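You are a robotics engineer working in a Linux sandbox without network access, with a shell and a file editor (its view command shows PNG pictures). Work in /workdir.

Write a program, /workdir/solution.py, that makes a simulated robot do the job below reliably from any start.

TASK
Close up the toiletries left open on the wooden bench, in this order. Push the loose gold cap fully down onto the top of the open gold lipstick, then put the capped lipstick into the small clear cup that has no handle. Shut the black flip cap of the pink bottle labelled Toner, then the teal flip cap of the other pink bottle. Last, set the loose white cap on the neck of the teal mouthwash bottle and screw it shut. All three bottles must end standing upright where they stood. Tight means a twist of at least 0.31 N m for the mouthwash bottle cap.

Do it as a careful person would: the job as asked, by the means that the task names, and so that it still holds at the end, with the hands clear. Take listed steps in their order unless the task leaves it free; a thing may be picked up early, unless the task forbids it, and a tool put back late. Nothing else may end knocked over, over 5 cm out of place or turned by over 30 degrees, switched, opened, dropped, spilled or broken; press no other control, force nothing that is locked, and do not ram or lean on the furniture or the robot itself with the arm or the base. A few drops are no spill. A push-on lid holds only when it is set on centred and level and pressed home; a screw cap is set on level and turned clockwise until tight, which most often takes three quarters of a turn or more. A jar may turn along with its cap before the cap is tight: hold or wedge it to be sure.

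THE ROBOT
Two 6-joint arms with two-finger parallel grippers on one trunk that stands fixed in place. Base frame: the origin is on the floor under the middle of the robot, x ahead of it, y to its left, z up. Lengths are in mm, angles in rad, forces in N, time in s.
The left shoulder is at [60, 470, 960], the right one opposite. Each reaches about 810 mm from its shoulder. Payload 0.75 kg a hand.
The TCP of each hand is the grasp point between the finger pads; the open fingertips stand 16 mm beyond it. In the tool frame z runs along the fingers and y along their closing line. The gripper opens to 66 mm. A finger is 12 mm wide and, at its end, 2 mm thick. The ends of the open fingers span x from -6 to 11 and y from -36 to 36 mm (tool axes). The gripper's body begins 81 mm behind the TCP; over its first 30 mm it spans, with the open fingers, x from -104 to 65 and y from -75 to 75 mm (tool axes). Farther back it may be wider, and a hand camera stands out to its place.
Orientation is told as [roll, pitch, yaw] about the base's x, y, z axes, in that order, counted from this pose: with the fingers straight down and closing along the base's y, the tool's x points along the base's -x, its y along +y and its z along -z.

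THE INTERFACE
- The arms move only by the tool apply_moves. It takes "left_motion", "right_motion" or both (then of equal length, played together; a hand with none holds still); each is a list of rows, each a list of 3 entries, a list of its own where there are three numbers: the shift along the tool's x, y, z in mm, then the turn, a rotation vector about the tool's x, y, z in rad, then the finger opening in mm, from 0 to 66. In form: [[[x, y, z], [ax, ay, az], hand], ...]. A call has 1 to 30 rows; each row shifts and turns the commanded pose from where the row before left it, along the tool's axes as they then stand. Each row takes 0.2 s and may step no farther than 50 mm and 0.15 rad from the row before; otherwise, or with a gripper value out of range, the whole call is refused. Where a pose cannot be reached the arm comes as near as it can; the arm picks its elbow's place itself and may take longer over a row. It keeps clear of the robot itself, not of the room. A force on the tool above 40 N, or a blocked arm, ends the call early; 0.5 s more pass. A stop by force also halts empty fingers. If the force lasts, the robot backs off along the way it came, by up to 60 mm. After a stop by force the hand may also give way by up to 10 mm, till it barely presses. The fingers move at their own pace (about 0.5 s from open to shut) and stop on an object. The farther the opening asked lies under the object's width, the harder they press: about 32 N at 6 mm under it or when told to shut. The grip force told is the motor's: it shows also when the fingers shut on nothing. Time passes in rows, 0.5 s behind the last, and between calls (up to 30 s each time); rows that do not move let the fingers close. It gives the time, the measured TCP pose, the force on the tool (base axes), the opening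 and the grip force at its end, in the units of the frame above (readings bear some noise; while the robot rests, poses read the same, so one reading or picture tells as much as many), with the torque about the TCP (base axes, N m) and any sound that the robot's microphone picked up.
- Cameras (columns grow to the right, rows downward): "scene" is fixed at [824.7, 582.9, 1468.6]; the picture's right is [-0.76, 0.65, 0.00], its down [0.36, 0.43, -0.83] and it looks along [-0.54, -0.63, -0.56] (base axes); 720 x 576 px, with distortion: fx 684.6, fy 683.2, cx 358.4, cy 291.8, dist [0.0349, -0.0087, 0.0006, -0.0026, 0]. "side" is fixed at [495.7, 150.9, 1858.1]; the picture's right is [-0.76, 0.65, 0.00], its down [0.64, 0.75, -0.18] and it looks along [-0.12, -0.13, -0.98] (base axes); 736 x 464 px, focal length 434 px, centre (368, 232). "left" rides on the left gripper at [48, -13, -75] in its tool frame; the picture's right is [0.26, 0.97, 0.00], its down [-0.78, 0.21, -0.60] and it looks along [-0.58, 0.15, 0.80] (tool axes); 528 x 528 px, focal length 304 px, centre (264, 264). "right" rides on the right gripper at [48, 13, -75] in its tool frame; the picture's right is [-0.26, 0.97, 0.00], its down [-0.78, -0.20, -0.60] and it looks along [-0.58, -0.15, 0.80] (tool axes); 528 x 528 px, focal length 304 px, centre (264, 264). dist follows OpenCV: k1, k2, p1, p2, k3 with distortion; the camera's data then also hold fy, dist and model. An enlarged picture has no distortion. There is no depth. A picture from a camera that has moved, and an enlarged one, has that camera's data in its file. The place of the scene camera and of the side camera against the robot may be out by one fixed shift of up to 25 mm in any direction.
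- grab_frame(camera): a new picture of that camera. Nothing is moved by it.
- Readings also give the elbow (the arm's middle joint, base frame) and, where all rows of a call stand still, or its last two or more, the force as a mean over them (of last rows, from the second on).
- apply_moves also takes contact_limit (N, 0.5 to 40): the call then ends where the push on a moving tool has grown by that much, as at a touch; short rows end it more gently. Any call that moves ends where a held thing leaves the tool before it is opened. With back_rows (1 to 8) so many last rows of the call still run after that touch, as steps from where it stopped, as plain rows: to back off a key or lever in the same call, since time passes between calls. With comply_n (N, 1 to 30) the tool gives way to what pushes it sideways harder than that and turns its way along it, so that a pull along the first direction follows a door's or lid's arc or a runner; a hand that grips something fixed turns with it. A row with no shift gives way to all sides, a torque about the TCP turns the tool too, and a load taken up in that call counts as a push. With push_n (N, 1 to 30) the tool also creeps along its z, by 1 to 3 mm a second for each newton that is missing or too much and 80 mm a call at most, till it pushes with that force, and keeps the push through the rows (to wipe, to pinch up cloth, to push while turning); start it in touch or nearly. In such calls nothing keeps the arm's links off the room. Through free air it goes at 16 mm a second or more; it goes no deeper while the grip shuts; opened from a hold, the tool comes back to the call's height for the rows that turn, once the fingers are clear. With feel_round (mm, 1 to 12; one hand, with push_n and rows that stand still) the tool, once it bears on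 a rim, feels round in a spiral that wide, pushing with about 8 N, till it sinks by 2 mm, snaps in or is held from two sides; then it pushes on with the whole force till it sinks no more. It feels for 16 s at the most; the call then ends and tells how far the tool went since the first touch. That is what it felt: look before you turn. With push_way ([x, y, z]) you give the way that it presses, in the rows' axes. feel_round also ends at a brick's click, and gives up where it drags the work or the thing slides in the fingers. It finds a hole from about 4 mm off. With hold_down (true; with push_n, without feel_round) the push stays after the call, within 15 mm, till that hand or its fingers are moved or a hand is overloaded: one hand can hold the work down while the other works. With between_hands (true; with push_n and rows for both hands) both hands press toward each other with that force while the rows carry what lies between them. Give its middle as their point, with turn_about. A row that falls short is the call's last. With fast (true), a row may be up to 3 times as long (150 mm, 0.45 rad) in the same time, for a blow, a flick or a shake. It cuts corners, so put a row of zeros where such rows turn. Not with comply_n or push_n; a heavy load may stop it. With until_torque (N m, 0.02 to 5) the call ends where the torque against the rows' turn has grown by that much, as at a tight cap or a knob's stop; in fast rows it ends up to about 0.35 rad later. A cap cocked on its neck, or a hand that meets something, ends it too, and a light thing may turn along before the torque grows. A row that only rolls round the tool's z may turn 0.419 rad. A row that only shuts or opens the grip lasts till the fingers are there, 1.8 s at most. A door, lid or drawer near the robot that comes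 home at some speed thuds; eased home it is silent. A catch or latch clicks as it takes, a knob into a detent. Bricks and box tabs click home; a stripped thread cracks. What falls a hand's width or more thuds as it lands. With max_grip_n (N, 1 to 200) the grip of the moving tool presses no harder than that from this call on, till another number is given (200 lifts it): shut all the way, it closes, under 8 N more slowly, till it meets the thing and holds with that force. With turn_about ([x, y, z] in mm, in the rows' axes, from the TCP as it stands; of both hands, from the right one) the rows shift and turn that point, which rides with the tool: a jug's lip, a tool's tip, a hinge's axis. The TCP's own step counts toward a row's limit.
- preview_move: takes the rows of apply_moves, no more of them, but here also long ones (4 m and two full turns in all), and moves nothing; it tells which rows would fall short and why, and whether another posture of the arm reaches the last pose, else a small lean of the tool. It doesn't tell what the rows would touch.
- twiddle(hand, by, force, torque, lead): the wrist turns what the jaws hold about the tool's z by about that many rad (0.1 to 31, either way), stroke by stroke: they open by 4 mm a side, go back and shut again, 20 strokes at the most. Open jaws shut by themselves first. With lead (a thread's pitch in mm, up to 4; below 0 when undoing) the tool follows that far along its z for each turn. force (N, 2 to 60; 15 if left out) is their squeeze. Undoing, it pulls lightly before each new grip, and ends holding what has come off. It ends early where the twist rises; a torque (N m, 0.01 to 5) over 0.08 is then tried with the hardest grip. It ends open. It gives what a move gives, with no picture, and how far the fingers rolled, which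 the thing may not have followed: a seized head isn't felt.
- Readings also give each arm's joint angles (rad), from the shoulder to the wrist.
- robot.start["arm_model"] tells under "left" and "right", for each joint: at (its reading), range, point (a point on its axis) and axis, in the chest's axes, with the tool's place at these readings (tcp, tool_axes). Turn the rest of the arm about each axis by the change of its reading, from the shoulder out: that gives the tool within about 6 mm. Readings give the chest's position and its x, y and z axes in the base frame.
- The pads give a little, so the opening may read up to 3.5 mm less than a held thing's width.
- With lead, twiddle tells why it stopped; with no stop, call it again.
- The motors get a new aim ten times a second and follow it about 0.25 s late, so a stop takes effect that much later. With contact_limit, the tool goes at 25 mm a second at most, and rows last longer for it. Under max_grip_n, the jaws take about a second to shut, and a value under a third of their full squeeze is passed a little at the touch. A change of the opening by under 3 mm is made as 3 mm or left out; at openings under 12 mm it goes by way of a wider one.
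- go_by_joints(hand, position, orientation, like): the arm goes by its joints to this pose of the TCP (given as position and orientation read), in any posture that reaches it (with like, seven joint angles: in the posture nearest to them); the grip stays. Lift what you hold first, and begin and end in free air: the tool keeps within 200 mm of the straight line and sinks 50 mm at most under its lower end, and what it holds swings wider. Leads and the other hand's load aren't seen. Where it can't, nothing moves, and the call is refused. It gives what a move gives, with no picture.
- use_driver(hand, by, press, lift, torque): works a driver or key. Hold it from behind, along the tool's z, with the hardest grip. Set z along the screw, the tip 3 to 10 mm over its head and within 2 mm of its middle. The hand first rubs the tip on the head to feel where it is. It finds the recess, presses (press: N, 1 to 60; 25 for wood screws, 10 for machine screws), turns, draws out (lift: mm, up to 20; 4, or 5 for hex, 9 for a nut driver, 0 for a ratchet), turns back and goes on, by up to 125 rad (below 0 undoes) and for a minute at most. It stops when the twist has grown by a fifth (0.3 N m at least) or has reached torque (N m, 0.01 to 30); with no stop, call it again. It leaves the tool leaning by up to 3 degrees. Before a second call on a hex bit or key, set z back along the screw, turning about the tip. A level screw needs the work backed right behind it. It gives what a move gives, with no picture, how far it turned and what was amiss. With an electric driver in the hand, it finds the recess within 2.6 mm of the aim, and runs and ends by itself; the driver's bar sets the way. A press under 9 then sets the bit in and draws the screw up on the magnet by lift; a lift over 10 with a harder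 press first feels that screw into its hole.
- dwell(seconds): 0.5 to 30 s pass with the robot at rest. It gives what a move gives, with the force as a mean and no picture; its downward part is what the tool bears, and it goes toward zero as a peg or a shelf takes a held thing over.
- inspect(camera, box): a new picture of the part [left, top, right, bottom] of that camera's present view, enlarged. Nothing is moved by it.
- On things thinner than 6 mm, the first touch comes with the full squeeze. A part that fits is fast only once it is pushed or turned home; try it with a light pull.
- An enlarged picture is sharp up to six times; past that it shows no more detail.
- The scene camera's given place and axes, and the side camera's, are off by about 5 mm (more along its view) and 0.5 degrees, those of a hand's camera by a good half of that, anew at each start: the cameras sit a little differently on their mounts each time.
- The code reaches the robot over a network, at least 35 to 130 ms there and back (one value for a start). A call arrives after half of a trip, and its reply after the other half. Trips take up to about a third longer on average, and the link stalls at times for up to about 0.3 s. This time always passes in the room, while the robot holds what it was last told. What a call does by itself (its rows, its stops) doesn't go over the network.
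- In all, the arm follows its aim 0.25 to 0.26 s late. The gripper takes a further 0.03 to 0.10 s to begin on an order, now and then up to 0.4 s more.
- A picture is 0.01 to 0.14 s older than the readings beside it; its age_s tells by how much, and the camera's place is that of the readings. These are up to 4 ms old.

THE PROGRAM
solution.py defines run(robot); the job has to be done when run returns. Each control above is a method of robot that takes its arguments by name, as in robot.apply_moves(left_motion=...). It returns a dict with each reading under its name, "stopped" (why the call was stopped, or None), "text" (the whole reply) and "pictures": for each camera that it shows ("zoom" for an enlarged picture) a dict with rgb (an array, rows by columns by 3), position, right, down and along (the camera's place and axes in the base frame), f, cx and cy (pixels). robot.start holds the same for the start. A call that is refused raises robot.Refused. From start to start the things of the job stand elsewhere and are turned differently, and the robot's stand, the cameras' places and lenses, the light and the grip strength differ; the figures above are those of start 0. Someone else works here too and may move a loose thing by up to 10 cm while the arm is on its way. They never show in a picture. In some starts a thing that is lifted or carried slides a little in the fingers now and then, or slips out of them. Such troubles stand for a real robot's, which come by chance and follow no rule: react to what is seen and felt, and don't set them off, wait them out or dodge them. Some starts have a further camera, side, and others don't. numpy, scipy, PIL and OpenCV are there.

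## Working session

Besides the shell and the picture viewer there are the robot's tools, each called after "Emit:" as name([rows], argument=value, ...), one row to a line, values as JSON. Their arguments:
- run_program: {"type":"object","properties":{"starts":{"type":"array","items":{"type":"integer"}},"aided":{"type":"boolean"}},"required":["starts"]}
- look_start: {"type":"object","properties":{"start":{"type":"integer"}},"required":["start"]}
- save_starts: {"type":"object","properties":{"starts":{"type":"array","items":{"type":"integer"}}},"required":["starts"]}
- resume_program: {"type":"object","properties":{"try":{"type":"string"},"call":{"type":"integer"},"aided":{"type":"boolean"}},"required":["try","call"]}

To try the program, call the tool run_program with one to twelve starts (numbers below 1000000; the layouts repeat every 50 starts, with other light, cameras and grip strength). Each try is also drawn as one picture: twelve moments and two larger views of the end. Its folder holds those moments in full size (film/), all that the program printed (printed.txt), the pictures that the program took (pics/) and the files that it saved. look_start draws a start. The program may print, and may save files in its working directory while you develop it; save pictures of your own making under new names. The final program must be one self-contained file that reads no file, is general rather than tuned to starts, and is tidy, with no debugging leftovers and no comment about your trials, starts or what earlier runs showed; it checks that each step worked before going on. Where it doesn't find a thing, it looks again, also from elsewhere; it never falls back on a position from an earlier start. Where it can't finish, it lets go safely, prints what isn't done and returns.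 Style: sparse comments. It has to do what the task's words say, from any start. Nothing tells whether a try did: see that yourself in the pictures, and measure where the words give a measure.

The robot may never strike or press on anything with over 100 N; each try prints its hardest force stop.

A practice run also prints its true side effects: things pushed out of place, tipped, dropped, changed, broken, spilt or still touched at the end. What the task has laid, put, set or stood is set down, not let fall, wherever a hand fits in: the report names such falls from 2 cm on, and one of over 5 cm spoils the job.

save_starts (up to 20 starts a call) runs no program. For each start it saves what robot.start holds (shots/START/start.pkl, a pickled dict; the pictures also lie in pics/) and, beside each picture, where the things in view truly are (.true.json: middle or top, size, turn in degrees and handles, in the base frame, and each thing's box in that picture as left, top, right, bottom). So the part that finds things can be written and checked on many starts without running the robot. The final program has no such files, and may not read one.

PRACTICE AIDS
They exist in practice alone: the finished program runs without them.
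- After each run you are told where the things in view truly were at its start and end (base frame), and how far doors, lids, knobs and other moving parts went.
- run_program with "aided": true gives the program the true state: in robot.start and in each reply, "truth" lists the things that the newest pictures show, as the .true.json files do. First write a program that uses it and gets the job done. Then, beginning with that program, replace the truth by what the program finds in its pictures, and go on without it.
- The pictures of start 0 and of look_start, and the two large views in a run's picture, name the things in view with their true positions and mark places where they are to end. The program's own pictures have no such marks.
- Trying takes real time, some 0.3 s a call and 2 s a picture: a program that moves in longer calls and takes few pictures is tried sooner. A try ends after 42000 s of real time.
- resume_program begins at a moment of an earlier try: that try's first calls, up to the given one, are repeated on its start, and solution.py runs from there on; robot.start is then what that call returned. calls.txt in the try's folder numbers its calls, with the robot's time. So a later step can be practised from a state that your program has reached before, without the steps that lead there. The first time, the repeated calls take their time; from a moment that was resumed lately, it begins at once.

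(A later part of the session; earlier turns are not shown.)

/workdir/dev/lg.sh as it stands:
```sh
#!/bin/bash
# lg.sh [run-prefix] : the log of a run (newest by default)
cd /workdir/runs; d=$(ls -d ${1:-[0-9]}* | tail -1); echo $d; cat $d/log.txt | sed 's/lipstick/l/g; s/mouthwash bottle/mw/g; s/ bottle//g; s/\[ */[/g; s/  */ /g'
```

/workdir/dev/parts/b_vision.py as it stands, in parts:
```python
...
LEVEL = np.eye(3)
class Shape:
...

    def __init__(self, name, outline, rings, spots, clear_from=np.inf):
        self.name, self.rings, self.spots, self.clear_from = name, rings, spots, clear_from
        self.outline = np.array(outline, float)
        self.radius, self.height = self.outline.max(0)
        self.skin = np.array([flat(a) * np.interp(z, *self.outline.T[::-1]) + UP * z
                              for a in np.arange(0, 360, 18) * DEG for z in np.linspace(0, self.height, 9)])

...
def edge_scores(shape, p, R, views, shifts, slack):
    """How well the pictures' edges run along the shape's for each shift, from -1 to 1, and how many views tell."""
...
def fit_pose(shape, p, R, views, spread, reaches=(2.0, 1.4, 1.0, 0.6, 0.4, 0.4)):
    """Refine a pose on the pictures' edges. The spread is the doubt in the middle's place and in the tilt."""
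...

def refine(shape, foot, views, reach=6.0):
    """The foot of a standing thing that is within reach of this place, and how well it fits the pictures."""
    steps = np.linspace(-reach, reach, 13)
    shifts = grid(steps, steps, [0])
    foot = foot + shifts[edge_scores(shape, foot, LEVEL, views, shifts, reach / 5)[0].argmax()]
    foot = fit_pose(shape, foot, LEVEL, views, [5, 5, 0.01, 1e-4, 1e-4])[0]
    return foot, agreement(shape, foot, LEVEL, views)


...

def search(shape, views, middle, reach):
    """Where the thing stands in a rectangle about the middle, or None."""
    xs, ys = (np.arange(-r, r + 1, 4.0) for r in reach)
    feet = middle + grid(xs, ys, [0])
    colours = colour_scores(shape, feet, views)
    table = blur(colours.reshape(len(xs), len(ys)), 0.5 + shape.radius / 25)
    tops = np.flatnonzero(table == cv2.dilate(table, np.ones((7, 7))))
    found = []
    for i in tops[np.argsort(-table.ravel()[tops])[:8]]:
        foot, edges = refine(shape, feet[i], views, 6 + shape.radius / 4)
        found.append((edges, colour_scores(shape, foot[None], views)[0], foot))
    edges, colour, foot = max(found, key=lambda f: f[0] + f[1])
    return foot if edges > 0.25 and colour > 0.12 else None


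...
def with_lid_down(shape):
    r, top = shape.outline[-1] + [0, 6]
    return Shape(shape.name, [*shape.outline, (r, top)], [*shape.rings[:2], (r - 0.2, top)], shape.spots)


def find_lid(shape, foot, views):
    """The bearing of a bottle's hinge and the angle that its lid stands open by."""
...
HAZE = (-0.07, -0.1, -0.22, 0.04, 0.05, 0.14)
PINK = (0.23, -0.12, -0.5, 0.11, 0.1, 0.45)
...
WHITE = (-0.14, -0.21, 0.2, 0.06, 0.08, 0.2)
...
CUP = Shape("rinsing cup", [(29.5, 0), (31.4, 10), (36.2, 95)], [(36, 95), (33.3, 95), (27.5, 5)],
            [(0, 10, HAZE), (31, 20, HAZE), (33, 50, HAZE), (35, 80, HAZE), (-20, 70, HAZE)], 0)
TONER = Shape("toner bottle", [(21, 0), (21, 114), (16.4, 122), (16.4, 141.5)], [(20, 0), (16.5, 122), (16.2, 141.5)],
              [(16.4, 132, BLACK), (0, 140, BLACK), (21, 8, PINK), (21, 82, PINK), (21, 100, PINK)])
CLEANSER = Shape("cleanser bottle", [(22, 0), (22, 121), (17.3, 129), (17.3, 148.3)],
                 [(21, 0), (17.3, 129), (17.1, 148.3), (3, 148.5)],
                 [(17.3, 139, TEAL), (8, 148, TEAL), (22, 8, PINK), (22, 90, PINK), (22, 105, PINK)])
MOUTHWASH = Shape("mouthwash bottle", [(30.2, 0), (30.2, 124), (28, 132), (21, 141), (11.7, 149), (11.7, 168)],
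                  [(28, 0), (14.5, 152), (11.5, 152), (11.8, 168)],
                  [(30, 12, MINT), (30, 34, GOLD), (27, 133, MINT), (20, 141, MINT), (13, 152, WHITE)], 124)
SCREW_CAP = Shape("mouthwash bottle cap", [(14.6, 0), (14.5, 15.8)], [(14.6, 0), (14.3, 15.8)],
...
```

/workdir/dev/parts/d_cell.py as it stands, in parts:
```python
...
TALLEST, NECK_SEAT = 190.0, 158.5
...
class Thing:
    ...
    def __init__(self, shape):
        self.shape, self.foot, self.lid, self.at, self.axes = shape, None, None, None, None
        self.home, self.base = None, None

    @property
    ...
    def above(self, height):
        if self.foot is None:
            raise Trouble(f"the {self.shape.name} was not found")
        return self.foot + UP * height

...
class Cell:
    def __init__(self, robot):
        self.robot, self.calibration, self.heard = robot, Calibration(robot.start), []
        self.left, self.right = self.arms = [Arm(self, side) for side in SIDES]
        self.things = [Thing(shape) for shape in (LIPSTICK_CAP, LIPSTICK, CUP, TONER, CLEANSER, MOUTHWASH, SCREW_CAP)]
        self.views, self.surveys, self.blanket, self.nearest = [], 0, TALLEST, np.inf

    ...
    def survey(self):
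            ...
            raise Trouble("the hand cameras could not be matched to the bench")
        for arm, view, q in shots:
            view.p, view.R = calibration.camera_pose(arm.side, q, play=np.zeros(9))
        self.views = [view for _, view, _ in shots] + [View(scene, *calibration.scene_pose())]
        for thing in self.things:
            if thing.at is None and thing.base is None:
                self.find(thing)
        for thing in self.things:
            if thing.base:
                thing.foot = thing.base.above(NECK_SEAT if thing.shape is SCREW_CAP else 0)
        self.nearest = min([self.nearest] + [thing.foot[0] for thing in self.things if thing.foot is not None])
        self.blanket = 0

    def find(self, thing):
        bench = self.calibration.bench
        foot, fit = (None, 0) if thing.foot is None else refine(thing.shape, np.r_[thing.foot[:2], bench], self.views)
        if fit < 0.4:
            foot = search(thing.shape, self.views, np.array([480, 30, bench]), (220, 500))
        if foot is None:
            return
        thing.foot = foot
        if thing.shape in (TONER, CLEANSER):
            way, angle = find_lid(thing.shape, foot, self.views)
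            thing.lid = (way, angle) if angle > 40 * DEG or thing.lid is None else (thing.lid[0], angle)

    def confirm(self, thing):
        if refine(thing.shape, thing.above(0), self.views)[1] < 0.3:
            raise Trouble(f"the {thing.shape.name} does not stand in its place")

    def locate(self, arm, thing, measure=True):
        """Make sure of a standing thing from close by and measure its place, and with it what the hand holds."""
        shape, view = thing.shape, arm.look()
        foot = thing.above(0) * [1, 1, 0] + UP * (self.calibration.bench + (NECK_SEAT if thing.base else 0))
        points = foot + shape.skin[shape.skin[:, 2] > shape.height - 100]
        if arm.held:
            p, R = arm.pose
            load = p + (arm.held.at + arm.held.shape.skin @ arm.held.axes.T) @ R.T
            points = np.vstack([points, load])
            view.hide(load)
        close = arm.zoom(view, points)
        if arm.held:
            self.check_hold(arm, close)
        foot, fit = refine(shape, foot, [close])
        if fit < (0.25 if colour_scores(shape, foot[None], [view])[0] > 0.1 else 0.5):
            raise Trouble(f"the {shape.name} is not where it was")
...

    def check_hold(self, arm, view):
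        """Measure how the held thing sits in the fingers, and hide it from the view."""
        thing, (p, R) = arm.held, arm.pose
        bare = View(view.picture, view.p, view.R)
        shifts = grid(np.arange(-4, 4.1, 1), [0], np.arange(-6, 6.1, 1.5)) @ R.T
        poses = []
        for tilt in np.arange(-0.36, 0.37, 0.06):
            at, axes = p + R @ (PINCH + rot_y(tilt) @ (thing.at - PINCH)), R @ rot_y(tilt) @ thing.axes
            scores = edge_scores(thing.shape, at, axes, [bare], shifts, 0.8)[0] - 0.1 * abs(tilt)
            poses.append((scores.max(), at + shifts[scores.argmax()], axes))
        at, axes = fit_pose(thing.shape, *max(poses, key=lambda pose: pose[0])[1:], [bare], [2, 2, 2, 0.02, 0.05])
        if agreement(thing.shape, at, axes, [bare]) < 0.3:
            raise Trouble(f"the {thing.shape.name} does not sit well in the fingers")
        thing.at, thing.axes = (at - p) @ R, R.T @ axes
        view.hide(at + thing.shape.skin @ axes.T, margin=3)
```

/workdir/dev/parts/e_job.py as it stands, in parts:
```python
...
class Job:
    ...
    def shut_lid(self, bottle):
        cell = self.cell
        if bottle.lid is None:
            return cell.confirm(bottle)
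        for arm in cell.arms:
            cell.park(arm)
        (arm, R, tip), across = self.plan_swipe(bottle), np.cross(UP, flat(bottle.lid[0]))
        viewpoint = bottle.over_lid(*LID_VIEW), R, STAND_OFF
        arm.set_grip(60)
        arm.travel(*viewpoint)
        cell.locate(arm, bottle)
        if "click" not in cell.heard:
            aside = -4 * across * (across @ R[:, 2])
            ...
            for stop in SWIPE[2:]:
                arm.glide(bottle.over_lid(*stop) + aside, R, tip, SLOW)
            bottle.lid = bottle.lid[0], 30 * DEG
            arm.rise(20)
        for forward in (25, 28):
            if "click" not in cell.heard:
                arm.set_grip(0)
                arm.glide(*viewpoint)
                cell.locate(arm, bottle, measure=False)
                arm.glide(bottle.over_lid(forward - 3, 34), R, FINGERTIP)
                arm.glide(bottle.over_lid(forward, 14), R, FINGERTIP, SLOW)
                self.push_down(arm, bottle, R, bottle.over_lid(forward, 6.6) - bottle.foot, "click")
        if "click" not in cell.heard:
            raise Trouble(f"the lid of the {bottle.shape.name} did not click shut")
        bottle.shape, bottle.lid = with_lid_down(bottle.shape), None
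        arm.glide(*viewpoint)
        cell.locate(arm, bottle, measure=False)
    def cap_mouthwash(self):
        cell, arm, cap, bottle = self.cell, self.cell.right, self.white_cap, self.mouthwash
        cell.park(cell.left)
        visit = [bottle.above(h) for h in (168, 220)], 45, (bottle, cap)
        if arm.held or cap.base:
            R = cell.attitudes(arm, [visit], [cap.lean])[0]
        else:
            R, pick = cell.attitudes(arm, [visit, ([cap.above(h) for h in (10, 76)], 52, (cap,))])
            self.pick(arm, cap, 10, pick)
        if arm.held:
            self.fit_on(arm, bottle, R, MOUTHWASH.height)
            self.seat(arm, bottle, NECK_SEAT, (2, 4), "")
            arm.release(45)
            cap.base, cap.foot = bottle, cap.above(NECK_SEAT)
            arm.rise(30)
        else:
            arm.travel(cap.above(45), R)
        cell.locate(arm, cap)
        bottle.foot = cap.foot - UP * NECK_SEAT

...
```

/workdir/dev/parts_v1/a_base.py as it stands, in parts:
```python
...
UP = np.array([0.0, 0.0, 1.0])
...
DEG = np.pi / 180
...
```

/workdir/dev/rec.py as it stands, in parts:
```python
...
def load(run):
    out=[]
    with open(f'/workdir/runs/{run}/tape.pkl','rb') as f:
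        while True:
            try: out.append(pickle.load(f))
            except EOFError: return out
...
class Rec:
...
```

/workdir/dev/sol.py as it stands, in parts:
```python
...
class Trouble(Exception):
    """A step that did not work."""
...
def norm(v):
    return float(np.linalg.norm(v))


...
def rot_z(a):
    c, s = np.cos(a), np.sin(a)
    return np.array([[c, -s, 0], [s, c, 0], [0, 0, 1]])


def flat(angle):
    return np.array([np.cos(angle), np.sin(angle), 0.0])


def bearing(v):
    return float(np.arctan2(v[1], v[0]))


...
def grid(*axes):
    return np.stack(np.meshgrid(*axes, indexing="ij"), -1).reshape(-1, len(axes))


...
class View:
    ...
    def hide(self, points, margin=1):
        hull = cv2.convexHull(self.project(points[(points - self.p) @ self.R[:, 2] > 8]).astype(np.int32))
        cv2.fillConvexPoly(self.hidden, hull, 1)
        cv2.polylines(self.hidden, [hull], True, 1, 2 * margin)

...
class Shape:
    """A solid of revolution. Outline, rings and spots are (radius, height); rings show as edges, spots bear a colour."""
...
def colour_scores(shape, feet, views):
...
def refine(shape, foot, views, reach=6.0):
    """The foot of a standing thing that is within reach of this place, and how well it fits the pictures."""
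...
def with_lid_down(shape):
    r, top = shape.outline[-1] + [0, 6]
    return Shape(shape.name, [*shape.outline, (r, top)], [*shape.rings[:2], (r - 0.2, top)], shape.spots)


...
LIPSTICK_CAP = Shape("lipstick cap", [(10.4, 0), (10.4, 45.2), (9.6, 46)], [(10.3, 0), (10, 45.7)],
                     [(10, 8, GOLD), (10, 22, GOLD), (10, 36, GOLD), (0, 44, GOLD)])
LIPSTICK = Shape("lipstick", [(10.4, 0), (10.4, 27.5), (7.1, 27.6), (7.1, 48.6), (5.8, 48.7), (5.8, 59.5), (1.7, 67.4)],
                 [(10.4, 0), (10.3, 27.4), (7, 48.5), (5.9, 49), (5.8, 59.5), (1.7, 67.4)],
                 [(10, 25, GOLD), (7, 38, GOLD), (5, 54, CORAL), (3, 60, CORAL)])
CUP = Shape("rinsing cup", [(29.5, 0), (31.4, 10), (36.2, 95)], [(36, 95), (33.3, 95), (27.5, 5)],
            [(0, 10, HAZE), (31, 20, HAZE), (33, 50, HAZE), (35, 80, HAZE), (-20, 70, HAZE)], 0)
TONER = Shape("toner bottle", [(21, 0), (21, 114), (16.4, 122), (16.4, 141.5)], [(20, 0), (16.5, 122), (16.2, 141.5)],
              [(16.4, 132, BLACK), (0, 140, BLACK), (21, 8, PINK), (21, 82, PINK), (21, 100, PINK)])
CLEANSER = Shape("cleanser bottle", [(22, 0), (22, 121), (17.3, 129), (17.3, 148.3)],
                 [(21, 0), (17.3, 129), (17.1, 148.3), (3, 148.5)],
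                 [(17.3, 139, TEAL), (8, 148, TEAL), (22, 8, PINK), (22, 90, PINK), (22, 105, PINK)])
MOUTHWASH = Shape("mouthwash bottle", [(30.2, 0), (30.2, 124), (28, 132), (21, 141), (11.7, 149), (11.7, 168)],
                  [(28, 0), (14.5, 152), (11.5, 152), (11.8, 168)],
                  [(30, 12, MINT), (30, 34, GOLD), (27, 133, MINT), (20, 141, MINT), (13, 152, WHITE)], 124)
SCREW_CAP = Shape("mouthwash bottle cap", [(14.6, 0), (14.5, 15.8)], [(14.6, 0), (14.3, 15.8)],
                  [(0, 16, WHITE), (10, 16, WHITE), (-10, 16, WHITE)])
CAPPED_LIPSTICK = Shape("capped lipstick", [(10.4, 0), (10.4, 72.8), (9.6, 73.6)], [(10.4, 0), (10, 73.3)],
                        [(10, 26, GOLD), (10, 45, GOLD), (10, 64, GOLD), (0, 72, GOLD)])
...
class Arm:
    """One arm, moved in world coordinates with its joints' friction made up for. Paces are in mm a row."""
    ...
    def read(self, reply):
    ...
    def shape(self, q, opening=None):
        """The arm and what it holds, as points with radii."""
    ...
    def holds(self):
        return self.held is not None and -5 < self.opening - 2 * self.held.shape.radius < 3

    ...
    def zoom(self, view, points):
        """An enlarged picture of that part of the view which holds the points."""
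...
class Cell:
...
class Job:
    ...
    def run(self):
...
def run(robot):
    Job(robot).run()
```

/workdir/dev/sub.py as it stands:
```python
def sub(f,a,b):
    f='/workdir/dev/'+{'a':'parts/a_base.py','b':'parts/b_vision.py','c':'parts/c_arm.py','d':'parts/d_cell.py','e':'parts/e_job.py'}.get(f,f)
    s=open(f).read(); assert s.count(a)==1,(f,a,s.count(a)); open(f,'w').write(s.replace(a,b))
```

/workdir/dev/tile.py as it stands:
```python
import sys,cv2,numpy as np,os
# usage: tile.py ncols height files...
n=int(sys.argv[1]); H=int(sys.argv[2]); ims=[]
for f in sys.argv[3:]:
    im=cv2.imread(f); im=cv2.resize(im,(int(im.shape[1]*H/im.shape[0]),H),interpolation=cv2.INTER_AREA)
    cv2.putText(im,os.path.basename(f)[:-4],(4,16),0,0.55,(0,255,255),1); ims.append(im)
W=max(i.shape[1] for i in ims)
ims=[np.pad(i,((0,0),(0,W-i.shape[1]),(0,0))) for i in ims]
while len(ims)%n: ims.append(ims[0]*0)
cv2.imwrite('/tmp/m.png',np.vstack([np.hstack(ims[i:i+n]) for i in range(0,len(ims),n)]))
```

```bash
cd /workdir/dev; R=../runs/026_start7423; python3 tile.py 4 400 $R/L174.jpg $R/L185.jpg $R/L192.jpg $R/L208.jpg; ./lg.sh 026_start7423 | grep -B16 "cap_mouthwash DONE" | cut -c1-170;  ./lg.sh 026_start7423 | grep -A3 "^.209" | cut -c1-170
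```

```text
[162 312] settle r to [427.4 -242.5 10. ] miss [-0.5 -0.3 0.1] ang 0.4 
[163 313] grasp mw cap op 28.3 at [5.5 0. 20.9] lean 0.29 
[164 315] rise 25 op 28.3 
[165 319] travel r to [480.7 -137.5 209.1] miss [1.5 0.9 0. ] ang 0.4 
[167 319] locate mw [481. -137.9] moved [0.3 -0.4] err [nan nan nan] fit 0.85 seen True | held at [6.2 -0.2 20.4] lean -17.7 side 1.0 err [nan nan nan] 
[172 329] settle r to [481. -137.9 188. ] miss [-0.6 0.2 0.3] ang 0.2 
[174 329] locate mw [480.9 -137.9] moved [-0.1 0. ] err [nan nan nan] fit 0.80 seen True | held at [6. -0.2 20.5] lean -17.2 side 1.3 err [nan nan nan] 
[175 333] glide r to [480.5 -138.3 173. ] miss [0.5 -0.3 -0.2] ang 0.3 
[176 335] settle r to [480.5 -138.3 172. ] miss [-0. -0.3 0.5] ang 0.4 
[177 337] dip 13.5 at [481.2 -137.8 159.4] 
[177 337] press 2 [0. 0. 0.9] F [-7.3 -6.1 -5.9] op 28.3 [] 
[178 338] press 4 [-0.1 0.4 0.7] F [-0.1 -0.9 7.3] op 28.3 [] 
[180 341] press -> False [-0.3 0.5 0.8] 
[182 343] release op 45.3 
[183 345] rise 30 op 45.3 
[185 345] locate mw cap [479.2 -136.1] moved [-1.5 1.5] err [nan nan nan] fit 0.86 seen True 
[185 345] cap_mouthwash DONE ========== 
[209 396] glide r to [462.4 -155.9 167.5] miss [1.2 -0.8 -0.8] ang 0.2 
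[210 398] settle r to [462.4 -155.9 164.5] miss [0.3 0.2 -0.4] ang 0.3 
[212 400] roll q5 -2.36 Mz 0.02 other -0.14 op 28.1 [462.1 -156. 1016.5] 
[213 401] roll q5 -2.22 Mz 0.02 other -0.13 op 28.1 [462.2 -156.2 1016.6] 
```

View /tmp/m.png

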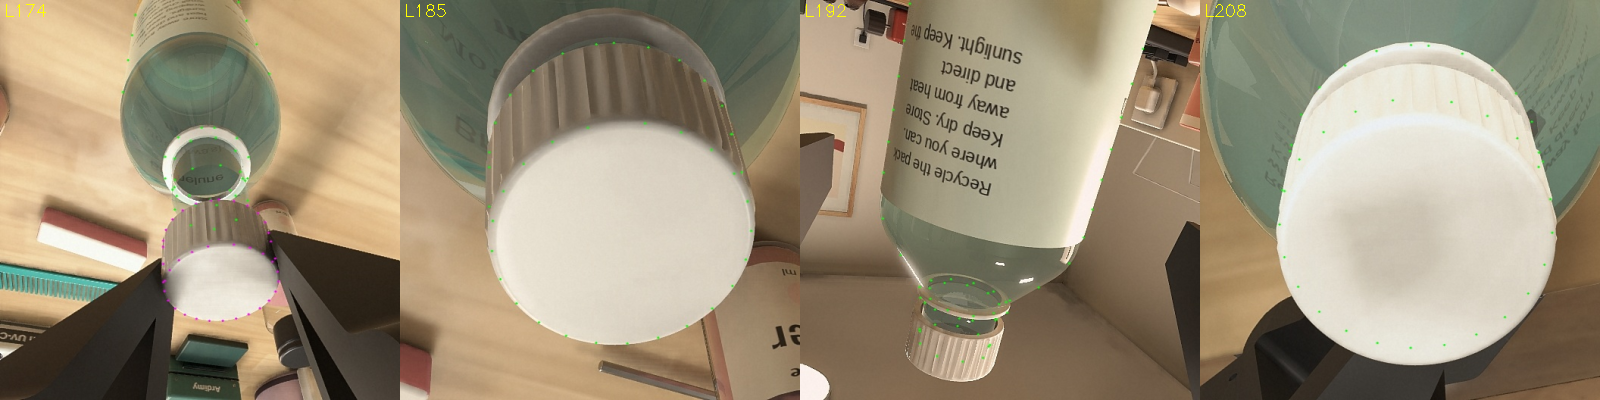

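```bash
cd /workdir/dev; cat > rp.py <<'E'
"""replay runs with the program as it ran; keep what each locate saw"""
import sys,glob,pickle,io,contextlib; sys.path.insert(0,'/workdir/dev')
from rec import *
import sol
from sol import *
refine0=sol.refine; locate0=Cell.locate; out=[]
def rf(shape,foot,views,*a,**k):
    r=refine0(shape,foot,views,*a,**k)
    if len(views)==1: cur.update(shape=shape.name,start=foot,close=views[0],found=r[0],fit=r[1],outline=shape.outline,rings=shape.rings)
    return r
look0=Arm.look
def look(arm):
    v=look0(arm); cur['view']=v; return v
def lo(cell,arm,thing,measure=True):
    global cur
    cur=dict(run=run_,n=rb.n,measure=measure,based=thing.base is not None,held=arm.held and (arm.held.shape.name,arm.held.at,arm.held.axes),pose=arm.pose,lid=thing.lid)
    locate0(cell,arm,thing,measure); out.append(cur); c=cur; cur={}
    for k in ('close','view'): c[k].cache={}; c[k].tones=None
sol.refine=rf; Cell.locate=lo; Arm.look=look; cur={}
for d in sorted(glob.glob(f'/workdir/runs/{sys.argv[1]}*')):
    run_=d.split('/')[-1]; rb=Rec(None,run_); out=[]
    try: sol.run(rb)
    except EndOfTape: print('tape ended',run_,rb.n)
    pickle.dump(out,open(f'/workdir/dev/sets/loc_{run_}.pkl','wb'))
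E
time (python3 rp.py 026_start[1-3] & python3 rp.py 026_start[4-9]; wait); ls -la sets/loc_*
```

```text
All done.
All done.
All done.
All done.
All done.
All done.
All done.
All done.
-rw-r--r-- 1 agent agent 44647426 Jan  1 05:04 sets/loc_026_start1020.pkl
-rw-r--r-- 1 agent agent 51344614 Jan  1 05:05 sets/loc_026_start119.pkl
-rw-r--r-- 1 agent agent 46879820 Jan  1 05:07 sets/loc_026_start14.pkl
-rw-r--r-- 1 agent agent 44647425 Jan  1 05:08 sets/loc_026_start322.pkl
-rw-r--r-- 1 agent agent 44647427 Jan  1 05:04 sets/loc_026_start50021.pkl
-rw-r--r-- 1 agent agent 44647425 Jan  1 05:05 sets/loc_026_start624.pkl
-rw-r--r-- 1 agent agent 44647426 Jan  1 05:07 sets/loc_026_start7423.pkl
-rw-r--r-- 1 agent agent 44647427 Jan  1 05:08 sets/loc_026_start999925.pkl
real	5m21.762s
user	10m32.885s
sys	0m2.366s
```

```bash
cd /workdir/dev; cat > lt.py <<'E'
import sys,glob,pickle,collections; sys.path.insert(0,'/workdir/dev')
from sol import *
np.set_printoptions(precision=1,suppress=True,linewidth=200)
SH={s.name:s for s in (LIPSTICK_CAP,LIPSTICK,CUP,TONER,CLEANSER,MOUTHWASH,SCREW_CAP,CAPPED_LIPSTICK)}
def recs():
    for f in sorted(glob.glob('/workdir/dev/sets/loc_*.pkl')):
        for c in pickle.load(open(f,'rb')):
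            s=SH[c['shape']]; c['S']=s if len(s.outline)==len(c['outline']) else with_lid_down(s); yield c
if __name__=='__main__':
    fits=collections.defaultdict(list)
    for c in recs():
        fits[c['shape'],c['measure'],c['based'],len(c['outline'])].append((c['fit'],colour_scores(c['S'],c['found'][None],[c['view']])[0]))
        if c['based']:
            o=[c['run'],c['n'],'old',(c['found']-c['start'])[:2],round(c['fit'],2)]
            for z in (-5.5,-6.5,-7.5):
                S=Shape('x',SCREW_CAP.outline,[(14.5,z),*SCREW_CAP.rings],SCREW_CAP.spots)
                f,fit=refine(S,c['start'],[c['close']]); o+=['|',(f-c['start'])[:2],round(fit,2)]
            print(*o)
    for k,v in fits.items(): v=np.array(v); print(k,len(v),'fit %.2f..%.2f'%(v[:,0].min(),v[:,0].max()),'col %.2f..%.2f'%(v[:,1].min(),v[:,1].max()))
E
python3 lt.py
```

```text
026_start1020 191 old [-2.8 -1.3] 0.86 | [-2.9 -1.3] 0.86 | [-2.8 -1.3] 0.86 | [-2.8 -1.3] 0.87
026_start1020 218 old [ 2.3 -1.1] 0.73 | [ 1.7 -0.9] 0.82 | [ 0.9 -0.8] 0.81 | [ 1.  -0.8] 0.81
026_start119 232 old [-2.2 -0.1] 0.84 | [-2.6 -0.6] 0.86 | [-2.4 -0.4] 0.87 | [-2.3 -0.3] 0.87
026_start119 269 old [0.6 2.1] 0.93 | [0.9 1.8] 0.95 | [0.7 1.8] 0.94 | [0.5 1.7] 0.94
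026_start14 198 old [-2.2 -1. ] 0.84 | [-2.2 -1.1] 0.84 | [-2.2 -1.2] 0.84 | [-2.2 -1.1] 0.84
026_start14 214 old [-0.5  0.1] 0.93 | [-0.2 -0.1] 0.94 | [-0.4 -0.1] 0.94 | [-0.6 -0.1] 0.94
026_start322 191 old [-2.3 -2.3] 0.81 | [-2.6 -2.5] 0.83 | [-2.5 -2.5] 0.83 | [-2.5 -2.4] 0.83
026_start322 215 old [2.8 1.9] 0.92 | [2.9 1.6] 0.94 | [2.7 1.7] 0.93 | [2.6 1.7] 0.93
026_start50021 192 old [-2.6  0.4] 0.87 | [-2.6  0.3] 0.84 | [-2.6  0.3] 0.87 | [-2.6  0.3] 0.87
026_start50021 216 old [0.6 0.1] 0.91 | [ 0.8 -0.1] 0.93 | [ 0.5 -0.1] 0.93 | [ 0.2 -0.1] 0.93
026_start624 194 old [-1.5 -0.1] 0.85 | [-1.6 -0.1] 0.83 | [-1.5 -0.1] 0.84 | [-1.5 -0.2] 0.83
026_start624 229 old [-0.8 -0.8] 0.93 | [-0.7 -0.8] 0.94 | [-0.6 -0.8] 0.94 | [-0.6 -0.8] 0.94
026_start7423 183 old [-1.5  1.5] 0.86 | [-1.6  1.4] 0.86 | [-1.6  1.4] 0.87 | [-1.6  1.4] 0.87
026_start7423 206 old [ 0.8 -1.3] 0.69 | [-0.3 -1.1] 0.89 | [-0.7 -1.1] 0.89 | [-1.  -1.1] 0.88
026_start999925 186 old [-1.7 -0.8] 0.84 | [-1.8 -0.9] 0.85 | [-1.8 -0.9] 0.85 | [-1.8 -0.9] 0.85
026_start999925 201 old [-1.   0.1] 0.91 | [-0.8  0.1] 0.91 | [-0.7  0. ] 0.91 | [-0.8  0. ] 0.91
('lipstick cap', True, False, 3) 16 fit 0.83..0.90 col 0.26..0.44
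('lipstick', True, False, 7) 16 fit 0.71..0.81 col 0.20..0.48
('rinsing cup', True, False, 3) 16 fit 0.57..0.71 col 0.06..0.42
('toner bottle', True, False, 4) 8 fit 0.72..0.91 col 0.16..0.30
('toner bottle', False, False, 4) 8 fit 0.72..0.79 col 0.10..0.22
('toner bottle', False, False, 5) 8 fit 0.56..0.86 col 0.14..0.28
('cleanser bottle', True, False, 4) 8 fit 0.70..0.81 col 0.20..0.28
('cleanser bottle', False, False, 4) 8 fit 0.66..0.69 col 0.20..0.33
('cleanser bottle', False, False, 5) 8 fit 0.90..0.93 col 0.21..0.32
('mouthwash bottle cap', True, False, 2) 16 fit 0.87..0.94 col 0.29..0.47
('mouthwash bottle', True, False, 6) 20 fit 0.77..0.92 col 0.21..0.33
('mouthwash bottle cap', True, True, 2) 16 fit 0.69..0.93 col 0.35..0.49
('mouthwash bottle', False, False, 6) 16 fit 0.49..0.60 col 0.08..0.25
```

```bash
cd /workdir/dev; cat > /tmp/x.py <<'E'
import sys; sys.path.insert(0,'/workdir/dev')
from lt import *
rng=np.random.default_rng(0); res=collections.defaultdict(list)
for c in recs():
    for d in (7,9,12,16,22,30,45):
        f0=c['found']+flat(rng.uniform(0,6.3))*d
        f,fit=refine(c['S'],f0,[c['close']]); col=colour_scores(c['S'],f[None],[c['view']])[0]
        e=norm(f-c['found'])
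        if e>1.5: res[c['shape'],c['measure'],len(c['outline'])].append((round(fit,2),round(col,2),d,round(e,1)))
for k,v in res.items(): print(k,len(v),[tuple(map(float,x)) for x in sorted(v)[::-1][:7]])
E
python3 /tmp/x.py
```

```text
('lipstick cap', True, 3) 78 [(0.65, 0.31, 12.0, 1.9), (0.63, 0.35, 12.0, 1.7), (0.52, 0.17, 12.0, 13.4), (0.51, 0.01, 30.0, 26.4), (0.5, 0.1, 16.0, 20.2), (0.5, 0.01, 30.0, 24.5), (0.48, 0.17, 30.0, 34.8)]
('lipstick', True, 7) 91 [(0.52, 0.09, 12.0, 4.4), (0.51, 0.03, 9.0, 9.7), (0.51, 0.03, 7.0, 9.8), (0.5, 0.25, 9.0, 4.0), (0.49, 0.16, 9.0, 5.1), (0.48, 0.14, 12.0, 4.4), (0.47, 0.15, 12.0, 4.3)]
('rinsing cup', True, 3) 86 [(0.58, 0.15, 9.0, 1.5), (0.53, 0.16, 12.0, 1.6), (0.5, 0.24, 9.0, 2.9), (0.49, 0.22, 9.0, 1.6), (0.48, 0.07, 12.0, 2.3), (0.46, 0.27, 9.0, 2.1), (0.46, 0.24, 12.0, 4.3)]
('toner bottle', True, 4) 35 [(0.51, 0.28, 12.0, 5.2), (0.48, 0.28, 12.0, 4.8), (0.47, 0.29, 12.0, 3.9), (0.36, 0.01, 30.0, 34.0), (0.31, 0.11, 22.0, 19.9), (0.3, 0.24, 16.0, 10.1), (0.3, 0.21, 16.0, 7.2)]
('toner bottle', False, 4) 35 [(0.54, 0.18, 12.0, 3.0), (0.43, 0.15, 16.0, 5.4), (0.43, 0.07, 30.0, 36.5), (0.38, 0.13, 12.0, 5.0), (0.37, 0.14, 12.0, 5.8), (0.36, 0.28, 12.0, 7.2), (0.36, 0.27, 22.0, 14.8)]
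('toner bottle', False, 5) 35 [(0.73, 0.29, 12.0, 2.4), (0.55, 0.24, 12.0, 4.0), (0.52, 0.25, 12.0, 5.2), (0.37, 0.12, 30.0, 26.6), (0.37, 0.12, 22.0, 26.4), (0.35, 0.17, 45.0, 39.2), (0.31, 0.19, 12.0, 7.1)]
('cleanser bottle', True, 4) 40 [(0.39, 0.23, 12.0, 3.6), (0.37, 0.33, 12.0, 6.1), (0.35, 0.01, 22.0, 28.1), (0.33, 0.16, 12.0, 6.8), (0.32, 0.17, 12.0, 6.7), (0.31, 0.32, 12.0, 11.4), (0.31, 0.01, 45.0, 45.5)]
('cleanser bottle', False, 4) 44 [(0.66, 0.19, 7.0, 1.9), (0.59, 0.28, 9.0, 2.8), (0.57, 0.32, 9.0, 3.9), (0.57, 0.27, 9.0, 2.4), (0.55, 0.29, 16.0, 10.3), (0.55, 0.28, 22.0, 10.7), (0.53, 0.29, 12.0, 9.4)]
('cleanser bottle', False, 5) 40 [(0.68, 0.34, 12.0, 4.2), (0.52, 0.24, 12.0, 5.0), (0.47, 0.17, 12.0, 5.6), (0.44, 0.17, 16.0, 8.8), (0.43, 0.28, 22.0, 14.1), (0.43, 0.07, 22.0, 16.0), (0.4, 0.21, 16.0, 12.2)]
('mouthwash bottle cap', True, 2) 161 [(0.85, 0.4, 7.0, 1.9), (0.76, 0.4, 9.0, 2.0), (0.76, 0.34, 9.0, 2.1), (0.76, 0.34, 7.0, 2.1), (0.75, 0.42, 9.0, 1.6), (0.69, 0.39, 9.0, 2.4), (0.66, 0.46, 12.0, 1.8)]
('mouthwash bottle', True, 6) 110 [(0.74, 0.22, 9.0, 1.8), (0.68, 0.18, 9.0, 2.5), (0.66, 0.2, 9.0, 1.7), (0.63, 0.26, 9.0, 1.7), (0.61, 0.21, 12.0, 5.5), (0.58, 0.19, 9.0, 3.0), (0.56, 0.2, 12.0, 5.5)]
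('mouthwash bottle', False, 6) 87 [(0.57, 0.13, 12.0, 3.0), (0.55, 0.25, 9.0, 3.0), (0.55, 0.15, 9.0, 2.1), (0.54, 0.25, 12.0, 3.4), (0.53, 0.2, 12.0, 2.7), (0.52, 0.2, 12.0, 3.4), (0.5, 0.16, 12.0, 2.9)]
```

```bash
cd /workdir/dev; cat > /tmp/x.py <<'E'
import sys; sys.path.insert(0,'/workdir/dev')
from lt import *
CM=Shape("mouthwash bottle",[*MOUTHWASH.outline[:-1],(11.7,158.2),(14.6,158.3),(14.5,174)],[(28,0),(14.5,152),(14.6,158.3),(14.3,174)],MOUTHWASH.spots,124)
for c in recs():
    if not c['measure']:
        R=rot_z(bearing(c['start']-c['close'].p))
        o=[c['run'][9:],c['shape'][:5],len(c['outline']),R.T[:2]@(c['found']-c['start']),round(c['fit'],2)]
        if c['shape'][0]=='m':
            f,fit=refine(CM,c['start'],[c['close']]); o+=['|',R.T[:2]@(f-c['start']),round(fit,2)]
            f,fit=refine(CM,c['start'],[c['view']]); o+=['|',R.T[:2]@(f-c['start']),round(fit,2)]
        print(*o,end='\n' if c['shape'][0]=='m' or (c['shape'][0]=='c' and len(c['outline'])==5) else ' ; ')
E
python3 /tmp/x.py
```

```text
1020 toner 4 [-0.3 -0.3] 0.74 ; 1020 toner 5 [-0.  -0.1] 0.72 ; 1020 clean 4 [ 0.8 -0.6] 0.66 ; 1020 clean 5 [ 0.2 -0.9] 0.9
1020 mouth 6 [ 0.6 -0.3] 0.49 | [-0.4  0.4] 0.6 | [-0.9  0.2] 0.56
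1020 mouth 6 [ 3.  -1.4] 0.5 | [3.8 0.6] 0.45 | [ 2.2 -0.6] 0.44
119 toner 4 [0.9 0.1] 0.76 ; 119 toner 5 [-0.5 -0.2] 0.75 ; 119 clean 4 [0.2 0.2] 0.68 ; 119 clean 5 [-0.   0.4] 0.93
119 mouth 6 [-1.3 -1.4] 0.54 | [-2.  -1.3] 0.59 | [-1.5 -1.4] 0.61
119 mouth 6 [-1.7  1.7] 0.6 | [0.7 2. ] 0.57 | [0.2 1.8] 0.5
14 toner 4 [0.4 0.2] 0.79 ; 14 toner 5 [-0.1 -0. ] 0.85 ; 14 clean 4 [ 0.2 -0.5] 0.68 ; 14 clean 5 [-0.2 -0.4] 0.91
14 mouth 6 [2.2 1.2] 0.53 | [2.6 1.2] 0.6 | [1.8 0.9] 0.59
14 mouth 6 [-3.4 -0.4] 0.52 | [2.9 0.6] 0.55 | [2.  0.3] 0.48
322 toner 4 [-0.2 -0.2] 0.76 ; 322 toner 5 [-0.5 -0.1] 0.85 ; 322 clean 4 [2.  0.6] 0.69 ; 322 clean 5 [0.1 0.1] 0.9
322 mouth 6 [-0.8 -2.5] 0.55 | [-1.6 -2.3] 0.61 | [-1.6 -2.3] 0.61
322 mouth 6 [-1.4  1. ] 0.54 | [1.7 1.6] 0.55 | [0.8 1.4] 0.59
50021 toner 4 [ 0.9 -0.3] 0.73 ; 50021 toner 5 [ 1.  -0.3] 0.82 ; 50021 clean 4 [0.3 0.1] 0.68 ; 50021 clean 5 [-0.1  0.3] 0.93
50021 mouth 6 [-1.6  0.1] 0.57 | [-2.5 -0. ] 0.63 | [-2.3  0.1] 0.59
50021 mouth 6 [-4.9  0.4] 0.57 | [-2.3  0.9] 0.6 | [-3.3  0.5] 0.52
624 toner 4 [0.1 0. ] 0.76 ; 624 toner 5 [0.1 0. ] 0.86 ; 624 clean 4 [ 0.4 -0.2] 0.67 ; 624 clean 5 [-0.3 -0.1] 0.92
624 mouth 6 [-2.8  2. ] 0.51 | [-2.6  2. ] 0.59 | [-2.3  2.2] 0.55
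624 mouth 6 [-2.9  0.4] 0.59 | [0.  0.8] 0.63 | [-0.8  0.5] 0.59
7423 toner 4 [0.3 0. ] 0.72 ; 7423 toner 5 [-0.6 -0.1] 0.56 ; 7423 clean 4 [0.1 0.1] 0.69 ; 7423 clean 5 [-0. -0.] 0.93
7423 mouth 6 [-1.4  0.4] 0.57 | [-1.1  0.4] 0.6 | [-1.2  0.4] 0.59
7423 mouth 6 [-2.1 -0.2] 0.59 | [2.4 0.7] 0.52 | [1.4 0.5] 0.5
999925 toner 4 [-0.1 -0.3] 0.74 ; 999925 toner 5 [-0.2 -0.1] 0.86 ; 999925 clean 4 [ 0.3 -0. ] 0.66 ; 999925 clean 5 [ 0.1 -0.2] 0.92
999925 mouth 6 [-0.6  0.3] 0.5 | [-0.6  0.3] 0.59 | [-1.   0.7] 0.57
999925 mouth 6 [-0.9  1. ] 0.56 | [2.8 1.7] 0.51 | [-0.2  1.3] 0.45
```

```bash
cd /workdir/dev; cat > /tmp/x.py <<'E'
import sys; sys.path.insert(0,'/workdir/dev')
from lt import *
CM=Shape("capped mouthwash",[*MOUTHWASH.outline[:-1],(11.7,158.2),(14.6,158.3),(14.5,174)],[(28,0),(14.5,152),(14.6,158.3),(14.3,174)],MOUTHWASH.spots,124)
SC=Shape('seated cap',SCREW_CAP.outline,[(14.5,-6.5),*SCREW_CAP.rings],SCREW_CAP.spots)
rng=np.random.default_rng(0); res=collections.defaultdict(list); good=collections.defaultdict(list)
for c in recs():
    S=CM if c['shape']=='mouthwash bottle' and not c['measure'] else SC if c['based'] else c['S']
    true=refine(S,c['start'],[c['close']])[0]
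    for d in (0,7,10,14,19,25,32,45,70):
        f0=true+flat(rng.uniform(0,6.3))*d if d else c['start']
        V=c['close'] if d<40 else c['view']
        f,fit=max(refine(S,f0,[V]),refine(S,f0,[V],18),key=lambda r:r[1]-norm(r[0]-f0)/150)
        f,fit=refine(S,f,[V],3)
        col=colour_scores(S,f[None],[c['view']])[0]
        e=norm(f-true)
        if e>4: res[S.name,len(S.outline)].append((round(fit,2),round(col,2),d,round(e)))
        if d==0: good[S.name,len(S.outline)].append((fit,col,e))
for k,v in res.items(): g=np.array(good[k]); print(k,'good fit %.2f col %.2f err %.1f'%(g[:,0].min(),g[:,1].min(),g[:,2].max()),len(v),[tuple(map(float,x)) for x in sorted(v)[::-1][:6]])
E
python3 /tmp/x.py
```

```text
('lipstick cap', 3) good fit 0.84 col 0.26 err 0.2 66 [(0.54, 0.18, 19.0, 15.0), (0.53, 0.0, 32.0, 30.0), (0.53, 0.0, 25.0, 30.0), (0.49, 0.14, 14.0, 10.0), (0.48, 0.14, 10.0, 10.0), (0.46, 0.02, 32.0, 27.0)]
('lipstick', 7) good fit 0.71 col 0.22 err 0.1 89 [(0.59, 0.08, 32.0, 10.0), (0.55, 0.14, 19.0, 4.0), (0.51, 0.03, 32.0, 10.0), (0.51, 0.03, 25.0, 10.0), (0.51, 0.03, 14.0, 10.0), (0.51, 0.03, 10.0, 10.0)]
('rinsing cup', 3) good fit 0.57 col 0.06 err 0.2 46 [(0.3, 0.21, 32.0, 6.0), (0.29, 0.17, 19.0, 7.0), (0.24, 0.0, 45.0, 57.0), (0.17, 0.16, 32.0, 10.0), (0.16, 0.28, 25.0, 16.0), (0.16, 0.23, 45.0, 50.0)]
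('toner bottle', 4) good fit 0.72 col 0.10 err 0.1 47 [(0.43, 0.13, 32.0, 32.0), (0.43, 0.12, 32.0, 31.0), (0.32, 0.09, 32.0, 34.0), (0.31, 0.15, 45.0, 35.0), (0.31, 0.03, 32.0, 33.0), (0.31, 0.01, 45.0, 55.0)]
('toner bottle', 5) good fit 0.55 col 0.14 err 0.1 24 [(0.47, 0.12, 32.0, 30.0), (0.44, 0.13, 45.0, 30.0), (0.43, 0.12, 32.0, 31.0), (0.36, 0.17, 45.0, 30.0), (0.33, 0.17, 32.0, 11.0), (0.33, 0.03, 70.0, 69.0)]
('cleanser bottle', 4) good fit 0.66 col 0.20 err 1.3 60 [(0.61, 0.25, 25.0, 7.0), (0.44, 0.3, 25.0, 5.0), (0.42, 0.16, 25.0, 7.0), (0.39, 0.23, 25.0, 9.0), (0.37, 0.24, 25.0, 7.0), (0.36, 0.0, 45.0, 43.0)]
('cleanser bottle', 5) good fit 0.90 col 0.21 err 0.1 25 [(0.48, 0.09, 32.0, 13.0), (0.37, 0.0, 45.0, 53.0), (0.33, 0.05, 32.0, 34.0), (0.31, 0.0, 70.0, 50.0), (0.3, 0.05, 32.0, 35.0), (0.29, 0.05, 32.0, 34.0)]
('mouthwash bottle cap', 2) good fit 0.86 col 0.29 err 0.0 61 [(0.56, 0.01, 25.0, 32.0), (0.52, 0.23, 25.0, 5.0), (0.51, 0.01, 32.0, 32.0), (0.5, 0.29, 25.0, 8.0), (0.48, 0.09, 32.0, 29.0), (0.48, 0.05, 25.0, 30.0)]
('mouthwash bottle', 6) good fit 0.77 col 0.21 err 0.1 67 [(0.65, 0.21, 14.0, 5.0), (0.64, 0.2, 19.0, 6.0), (0.46, 0.0, 32.0, 31.0), (0.42, 0.01, 25.0, 26.0), (0.42, 0.0, 32.0, 32.0), (0.42, 0.0, 25.0, 37.0)]
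('seated cap', 2) good fit 0.80 col 0.35 err 0.2 59 [(0.55, 0.0, 32.0, 29.0), (0.51, 0.01, 25.0, 29.0), (0.45, 0.01, 25.0, 29.0), (0.44, 0.0, 32.0, 33.0), (0.43, 0.17, 25.0, 29.0), (0.43, 0.14, 25.0, 29.0)]
('capped mouthwash', 8) good fit 0.46 col 0.08 err 0.7 58 [(0.46, 0.0, 70.0, 64.0), (0.35, 0.09, 25.0, 14.0), (0.34, 0.21, 25.0, 13.0), (0.34, 0.0, 70.0, 67.0), (0.31, 0.0, 70.0, 74.0), (0.3, 0.18, 32.0, 15.0)]
```

```bash
cd /workdir/dev; cp -r parts parts_v2; cat > /tmp/ed.py <<'E'
import sys; sys.path.insert(0,'/workdir/dev')
from sub import sub
sub('b','''    def __init__(self, name, outline, rings, spots, clear_from=np.inf):
        self.name, self.rings, self.spots, self.clear_from = name, rings, spots, clear_from
''','''    def __init__(self, name, outline, rings, spots, least_fit=0.6, clear_from=np.inf):
        self.name, self.rings, self.spots, self.least_fit, self.clear_from = name, rings, spots, least_fit, clear_from
''')
sub('b','''def refine(shape, foot, views, reach=6.0):
    """The foot of a standing thing that is within reach of this place, and how well it fits the pictures."""
    steps = np.linspace(-reach, reach, 13)
    shifts = grid(steps, steps, [0])
    foot = foot + shifts[edge_scores(shape, foot, LEVEL, views, shifts, reach / 5)[0].argmax()]
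    foot = fit_pose(shape, foot, LEVEL, views, [5, 5, 0.01, 1e-4, 1e-4])[0]
''','''def refine(shape, foot, views, reach, step):
    """The foot of a standing thing that is within reach of this place, and how well it fits the pictures."""
    steps = np.arange(-reach, reach + 0.1, step)
    shifts = grid(steps, steps, [0])
    scores = edge_scores(shape, foot, LEVEL, views, shifts, 1.2 * step)[0] - np.linalg.norm(shifts, axis=1) / 200
    foot = fit_pose(shape, foot + shifts[scores.argmax()], LEVEL, views, [5, 5, 0.01, 1e-4, 1e-4])[0]
''')
sub('b','''def search(shape, views, middle, reach):
    """Where the thing stands in a rectangle about the middle, or None."""''','''def search(shape, views, middle, reach, hints):
    """Where the thing stands in a rectangle about the middle, or None."""''')
sub('b','''    for i in tops[np.argsort(-table.ravel()[tops])[:8]]:
        foot, edges = refine(shape, feet[i], views, 6 + shape.radius / 4)
''','''    for foot in [*feet[tops[np.argsort(-table.ravel()[tops])[:8]]], *hints]:
        foot, edges = refine(shape, foot, views, 6 + shape.radius / 4, 1 + shape.radius / 24)
''')
sub('b','(r - 0.2, top)], shape.spots)','(r - 0.2, top)], shape.spots, 0.48)')
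sub('b','(-20, 70, HAZE)], 0)','(-20, 70, HAZE)], 0.42, 0)')
sub('b','(21, 100, PINK)])','(21, 100, PINK)], 0.52)')
sub('b','(22, 105, PINK)])','(22, 105, PINK)], 0.52)')
sub('b','(13, 152, WHITE)], 124)','(13, 152, WHITE)], 0.6, 124)')
s=open('parts/b_vision.py').read()
open('parts/b_vision.py','w').write(s.rstrip('\n')+'''
CAP_ON_NECK = Shape(SCREW_CAP.name, SCREW_CAP.outline, [(14.5, -6.5), *SCREW_CAP.rings], SCREW_CAP.spots)
CAPPED_MOUTHWASH = Shape(MOUTHWASH.name, [*MOUTHWASH.outline[:-1], (11.7, 158.2), (14.6, 158.3), (14.5, 174)],
                         [(28, 0), (14.5, 152), (14.6, 158.3), (14.3, 174)], MOUTHWASH.spots, 0.4, 124)
''')
s=open('parts/d_cell.py').read()
a=s.index('    def find('); b=s.index('    def check_hold(')
new='''    def find(self, thing):
        bench = self.calibration.bench
        hints = [] if thing.foot is None else [np.r_[thing.foot[:2], bench]]
        foot = search(thing.shape, self.views, np.array([480, 30, bench]), (220, 500), hints)
        thing.seen = foot is not None
        if thing.seen:
            thing.foot = foot
        if thing.seen and thing.shape in (TONER, CLEANSER):
            way, angle = find_lid(thing.shape, foot, self.views)
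            thing.lid = (way, angle) if angle > 40 * DEG or thing.lid is None else (thing.lid[0], angle)

    def locate(self, arm, thing):
        """Make sure of a standing thing from close by and measure its place, and with it what the hand holds."""
        shape, view = thing.shape, arm.look()
        foot = thing.above(0) * [1, 1, 0] + UP * (self.calibration.bench + (NECK_SEAT if thing.base else 0))
        points = foot + shape.skin[shape.skin[:, 2] > shape.height - 100]
        if arm.held:
            p, R = arm.pose
            load = p + (arm.held.at + arm.held.shape.skin @ arm.held.axes.T) @ R.T
            points = np.vstack([points, load])
            view.hide(load)
        close = arm.zoom(view, points)
        if arm.held:
            self.check_hold(arm, close)
        foot, fit = refine(shape, foot, [close], 14, 1)
        if fit < shape.least_fit * thing.strictness:
            thing.strictness = 0.7
            raise Trouble(f"the {shape.name} does not show where it was")
        thing.foot = foot

'''
open('parts/d_cell.py','w').write(s[:a]+new+s[b:])
sub('d','        self.home, self.base = None, None\n','        self.home, self.base, self.seen, self.strictness = None, None, False, 1.0\n')
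sub('d','''        if self.foot is None:
            raise Trouble(f"the {self.shape.name} was not found")''','''        if self.foot is None or not self.seen:
            raise Trouble(f"the {self.shape.name} was not found")''')
sub('d','''            if thing.base:
                thing.foot = thing.base.above(NECK_SEAT if thing.shape is SCREW_CAP else 0)
''','''            if thing.base:
                thing.foot = thing.base.foot + UP * (NECK_SEAT if thing.shape is CAP_ON_NECK else 0)
''')
s=open('parts/e_job.py').read().replace(', measure=False)',')'); open('parts/e_job.py','w').write(s)
sub('e','            return cell.confirm(bottle)\n','            return bottle.above(0)\n')
sub('e','''            cap.base, cap.foot = bottle, cap.above(NECK_SEAT)
''','''            cap.base, cap.foot = bottle, cap.above(NECK_SEAT)
            cap.shape, bottle.shape = CAP_ON_NECK, CAPPED_MOUTHWASH
''')
sub('e','visit = [bottle.above(h) for h in (168, 220)]','visit = [bottle.above(h) for h in (168, 220)]')
E
python3 /tmp/ed.py; ./go.sh tr
cat > /tmp/x.py <<'E'
import sys; sys.path.insert(0,'/workdir/dev')
from lt import *
rng=np.random.default_rng(0); res=collections.defaultdict(list); good=collections.defaultdict(list)
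import time; T=0;N=0
for c in recs():
    S=CAPPED_MOUTHWASH if c['shape']=='mouthwash bottle' and not c['measure'] else CAP_ON_NECK if c['based'] else c['S']
    true=refine(S,c['start'],[c['close']],6,1)[0]
    for d in (0,7,10,14,19,25,32,45,70):
        f0=true+flat(rng.uniform(0,6.3))*d if d else c['start']
        V=c['close'] if d<40 else c['view']
        t=time.time(); f,fit=refine(S,f0,[V],14,1); T+=time.time()-t; N+=1
        e=norm(f-true)
        if e>2 and fit>S.least_fit-0.05: res[S.name,len(S.outline),len(S.rings)].append((round(fit,2),d,round(e)))
        if d==0: good[S.name,len(S.outline),len(S.rings)].append((fit,e,S.least_fit))
for k,g in good.items(): g=np.array(g); print(k,'good fit %.2f err %.1f bar %.2f'%(g[:,0].min(),g[:,1].max(),g[0,2]),[tuple(map(float,x)) for x in sorted(res[k])[::-1][:8]])
print(T/N)
E
python3 /tmp/x.py
```

```text
('lipstick cap', 3, 2) good fit 0.83 err 0.0 bar 0.60 []
('lipstick', 7, 6) good fit 0.51 err 9.7 bar 0.60 [(0.56, 19.0, 5.0)]
('rinsing cup', 3, 3) good fit 0.57 err 0.0 bar 0.42 [(0.51, 19.0, 3.0), (0.49, 19.0, 3.0), (0.46, 19.0, 4.0), (0.43, 19.0, 3.0), (0.4, 25.0, 4.0), (0.4, 25.0, 4.0), (0.4, 19.0, 3.0), (0.4, 19.0, 3.0)]
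('toner bottle', 4, 3) good fit 0.72 err 0.0 bar 0.52 []
('toner bottle', 5, 3) good fit 0.56 err 0.0 bar 0.48 [(0.57, 19.0, 5.0), (0.44, 45.0, 30.0)]
('cleanser bottle', 4, 4) good fit 0.66 err 0.0 bar 0.52 [(0.61, 25.0, 7.0)]
('cleanser bottle', 5, 3) good fit 0.90 err 0.0 bar 0.48 [(0.64, 19.0, 4.0), (0.56, 25.0, 7.0), (0.48, 25.0, 10.0), (0.45, 32.0, 15.0), (0.45, 25.0, 8.0)]
('mouthwash bottle cap', 2, 2) good fit 0.87 err 0.0 bar 0.60 [(0.59, 25.0, 3.0)]
('mouthwash bottle', 6, 4) good fit 0.77 err 0.0 bar 0.60 [(0.71, 19.0, 2.0), (0.63, 10.0, 2.0), (0.62, 19.0, 2.0), (0.62, 19.0, 2.0)]
('mouthwash bottle cap', 2, 3) good fit 0.81 err 0.0 bar 0.60 [(0.57, 25.0, 29.0)]
('mouthwash bottle', 8, 4) good fit 0.45 err 0.0 bar 0.40 [(0.46, 19.0, 5.0), (0.45, 70.0, 64.0), (0.44, 19.0, 3.0), (0.42, 19.0, 3.0), (0.39, 19.0, 4.0), (0.39, 19.0, 3.0), (0.37, 25.0, 14.0), (0.36, 19.0, 4.0)]
0.029601273982505488
```

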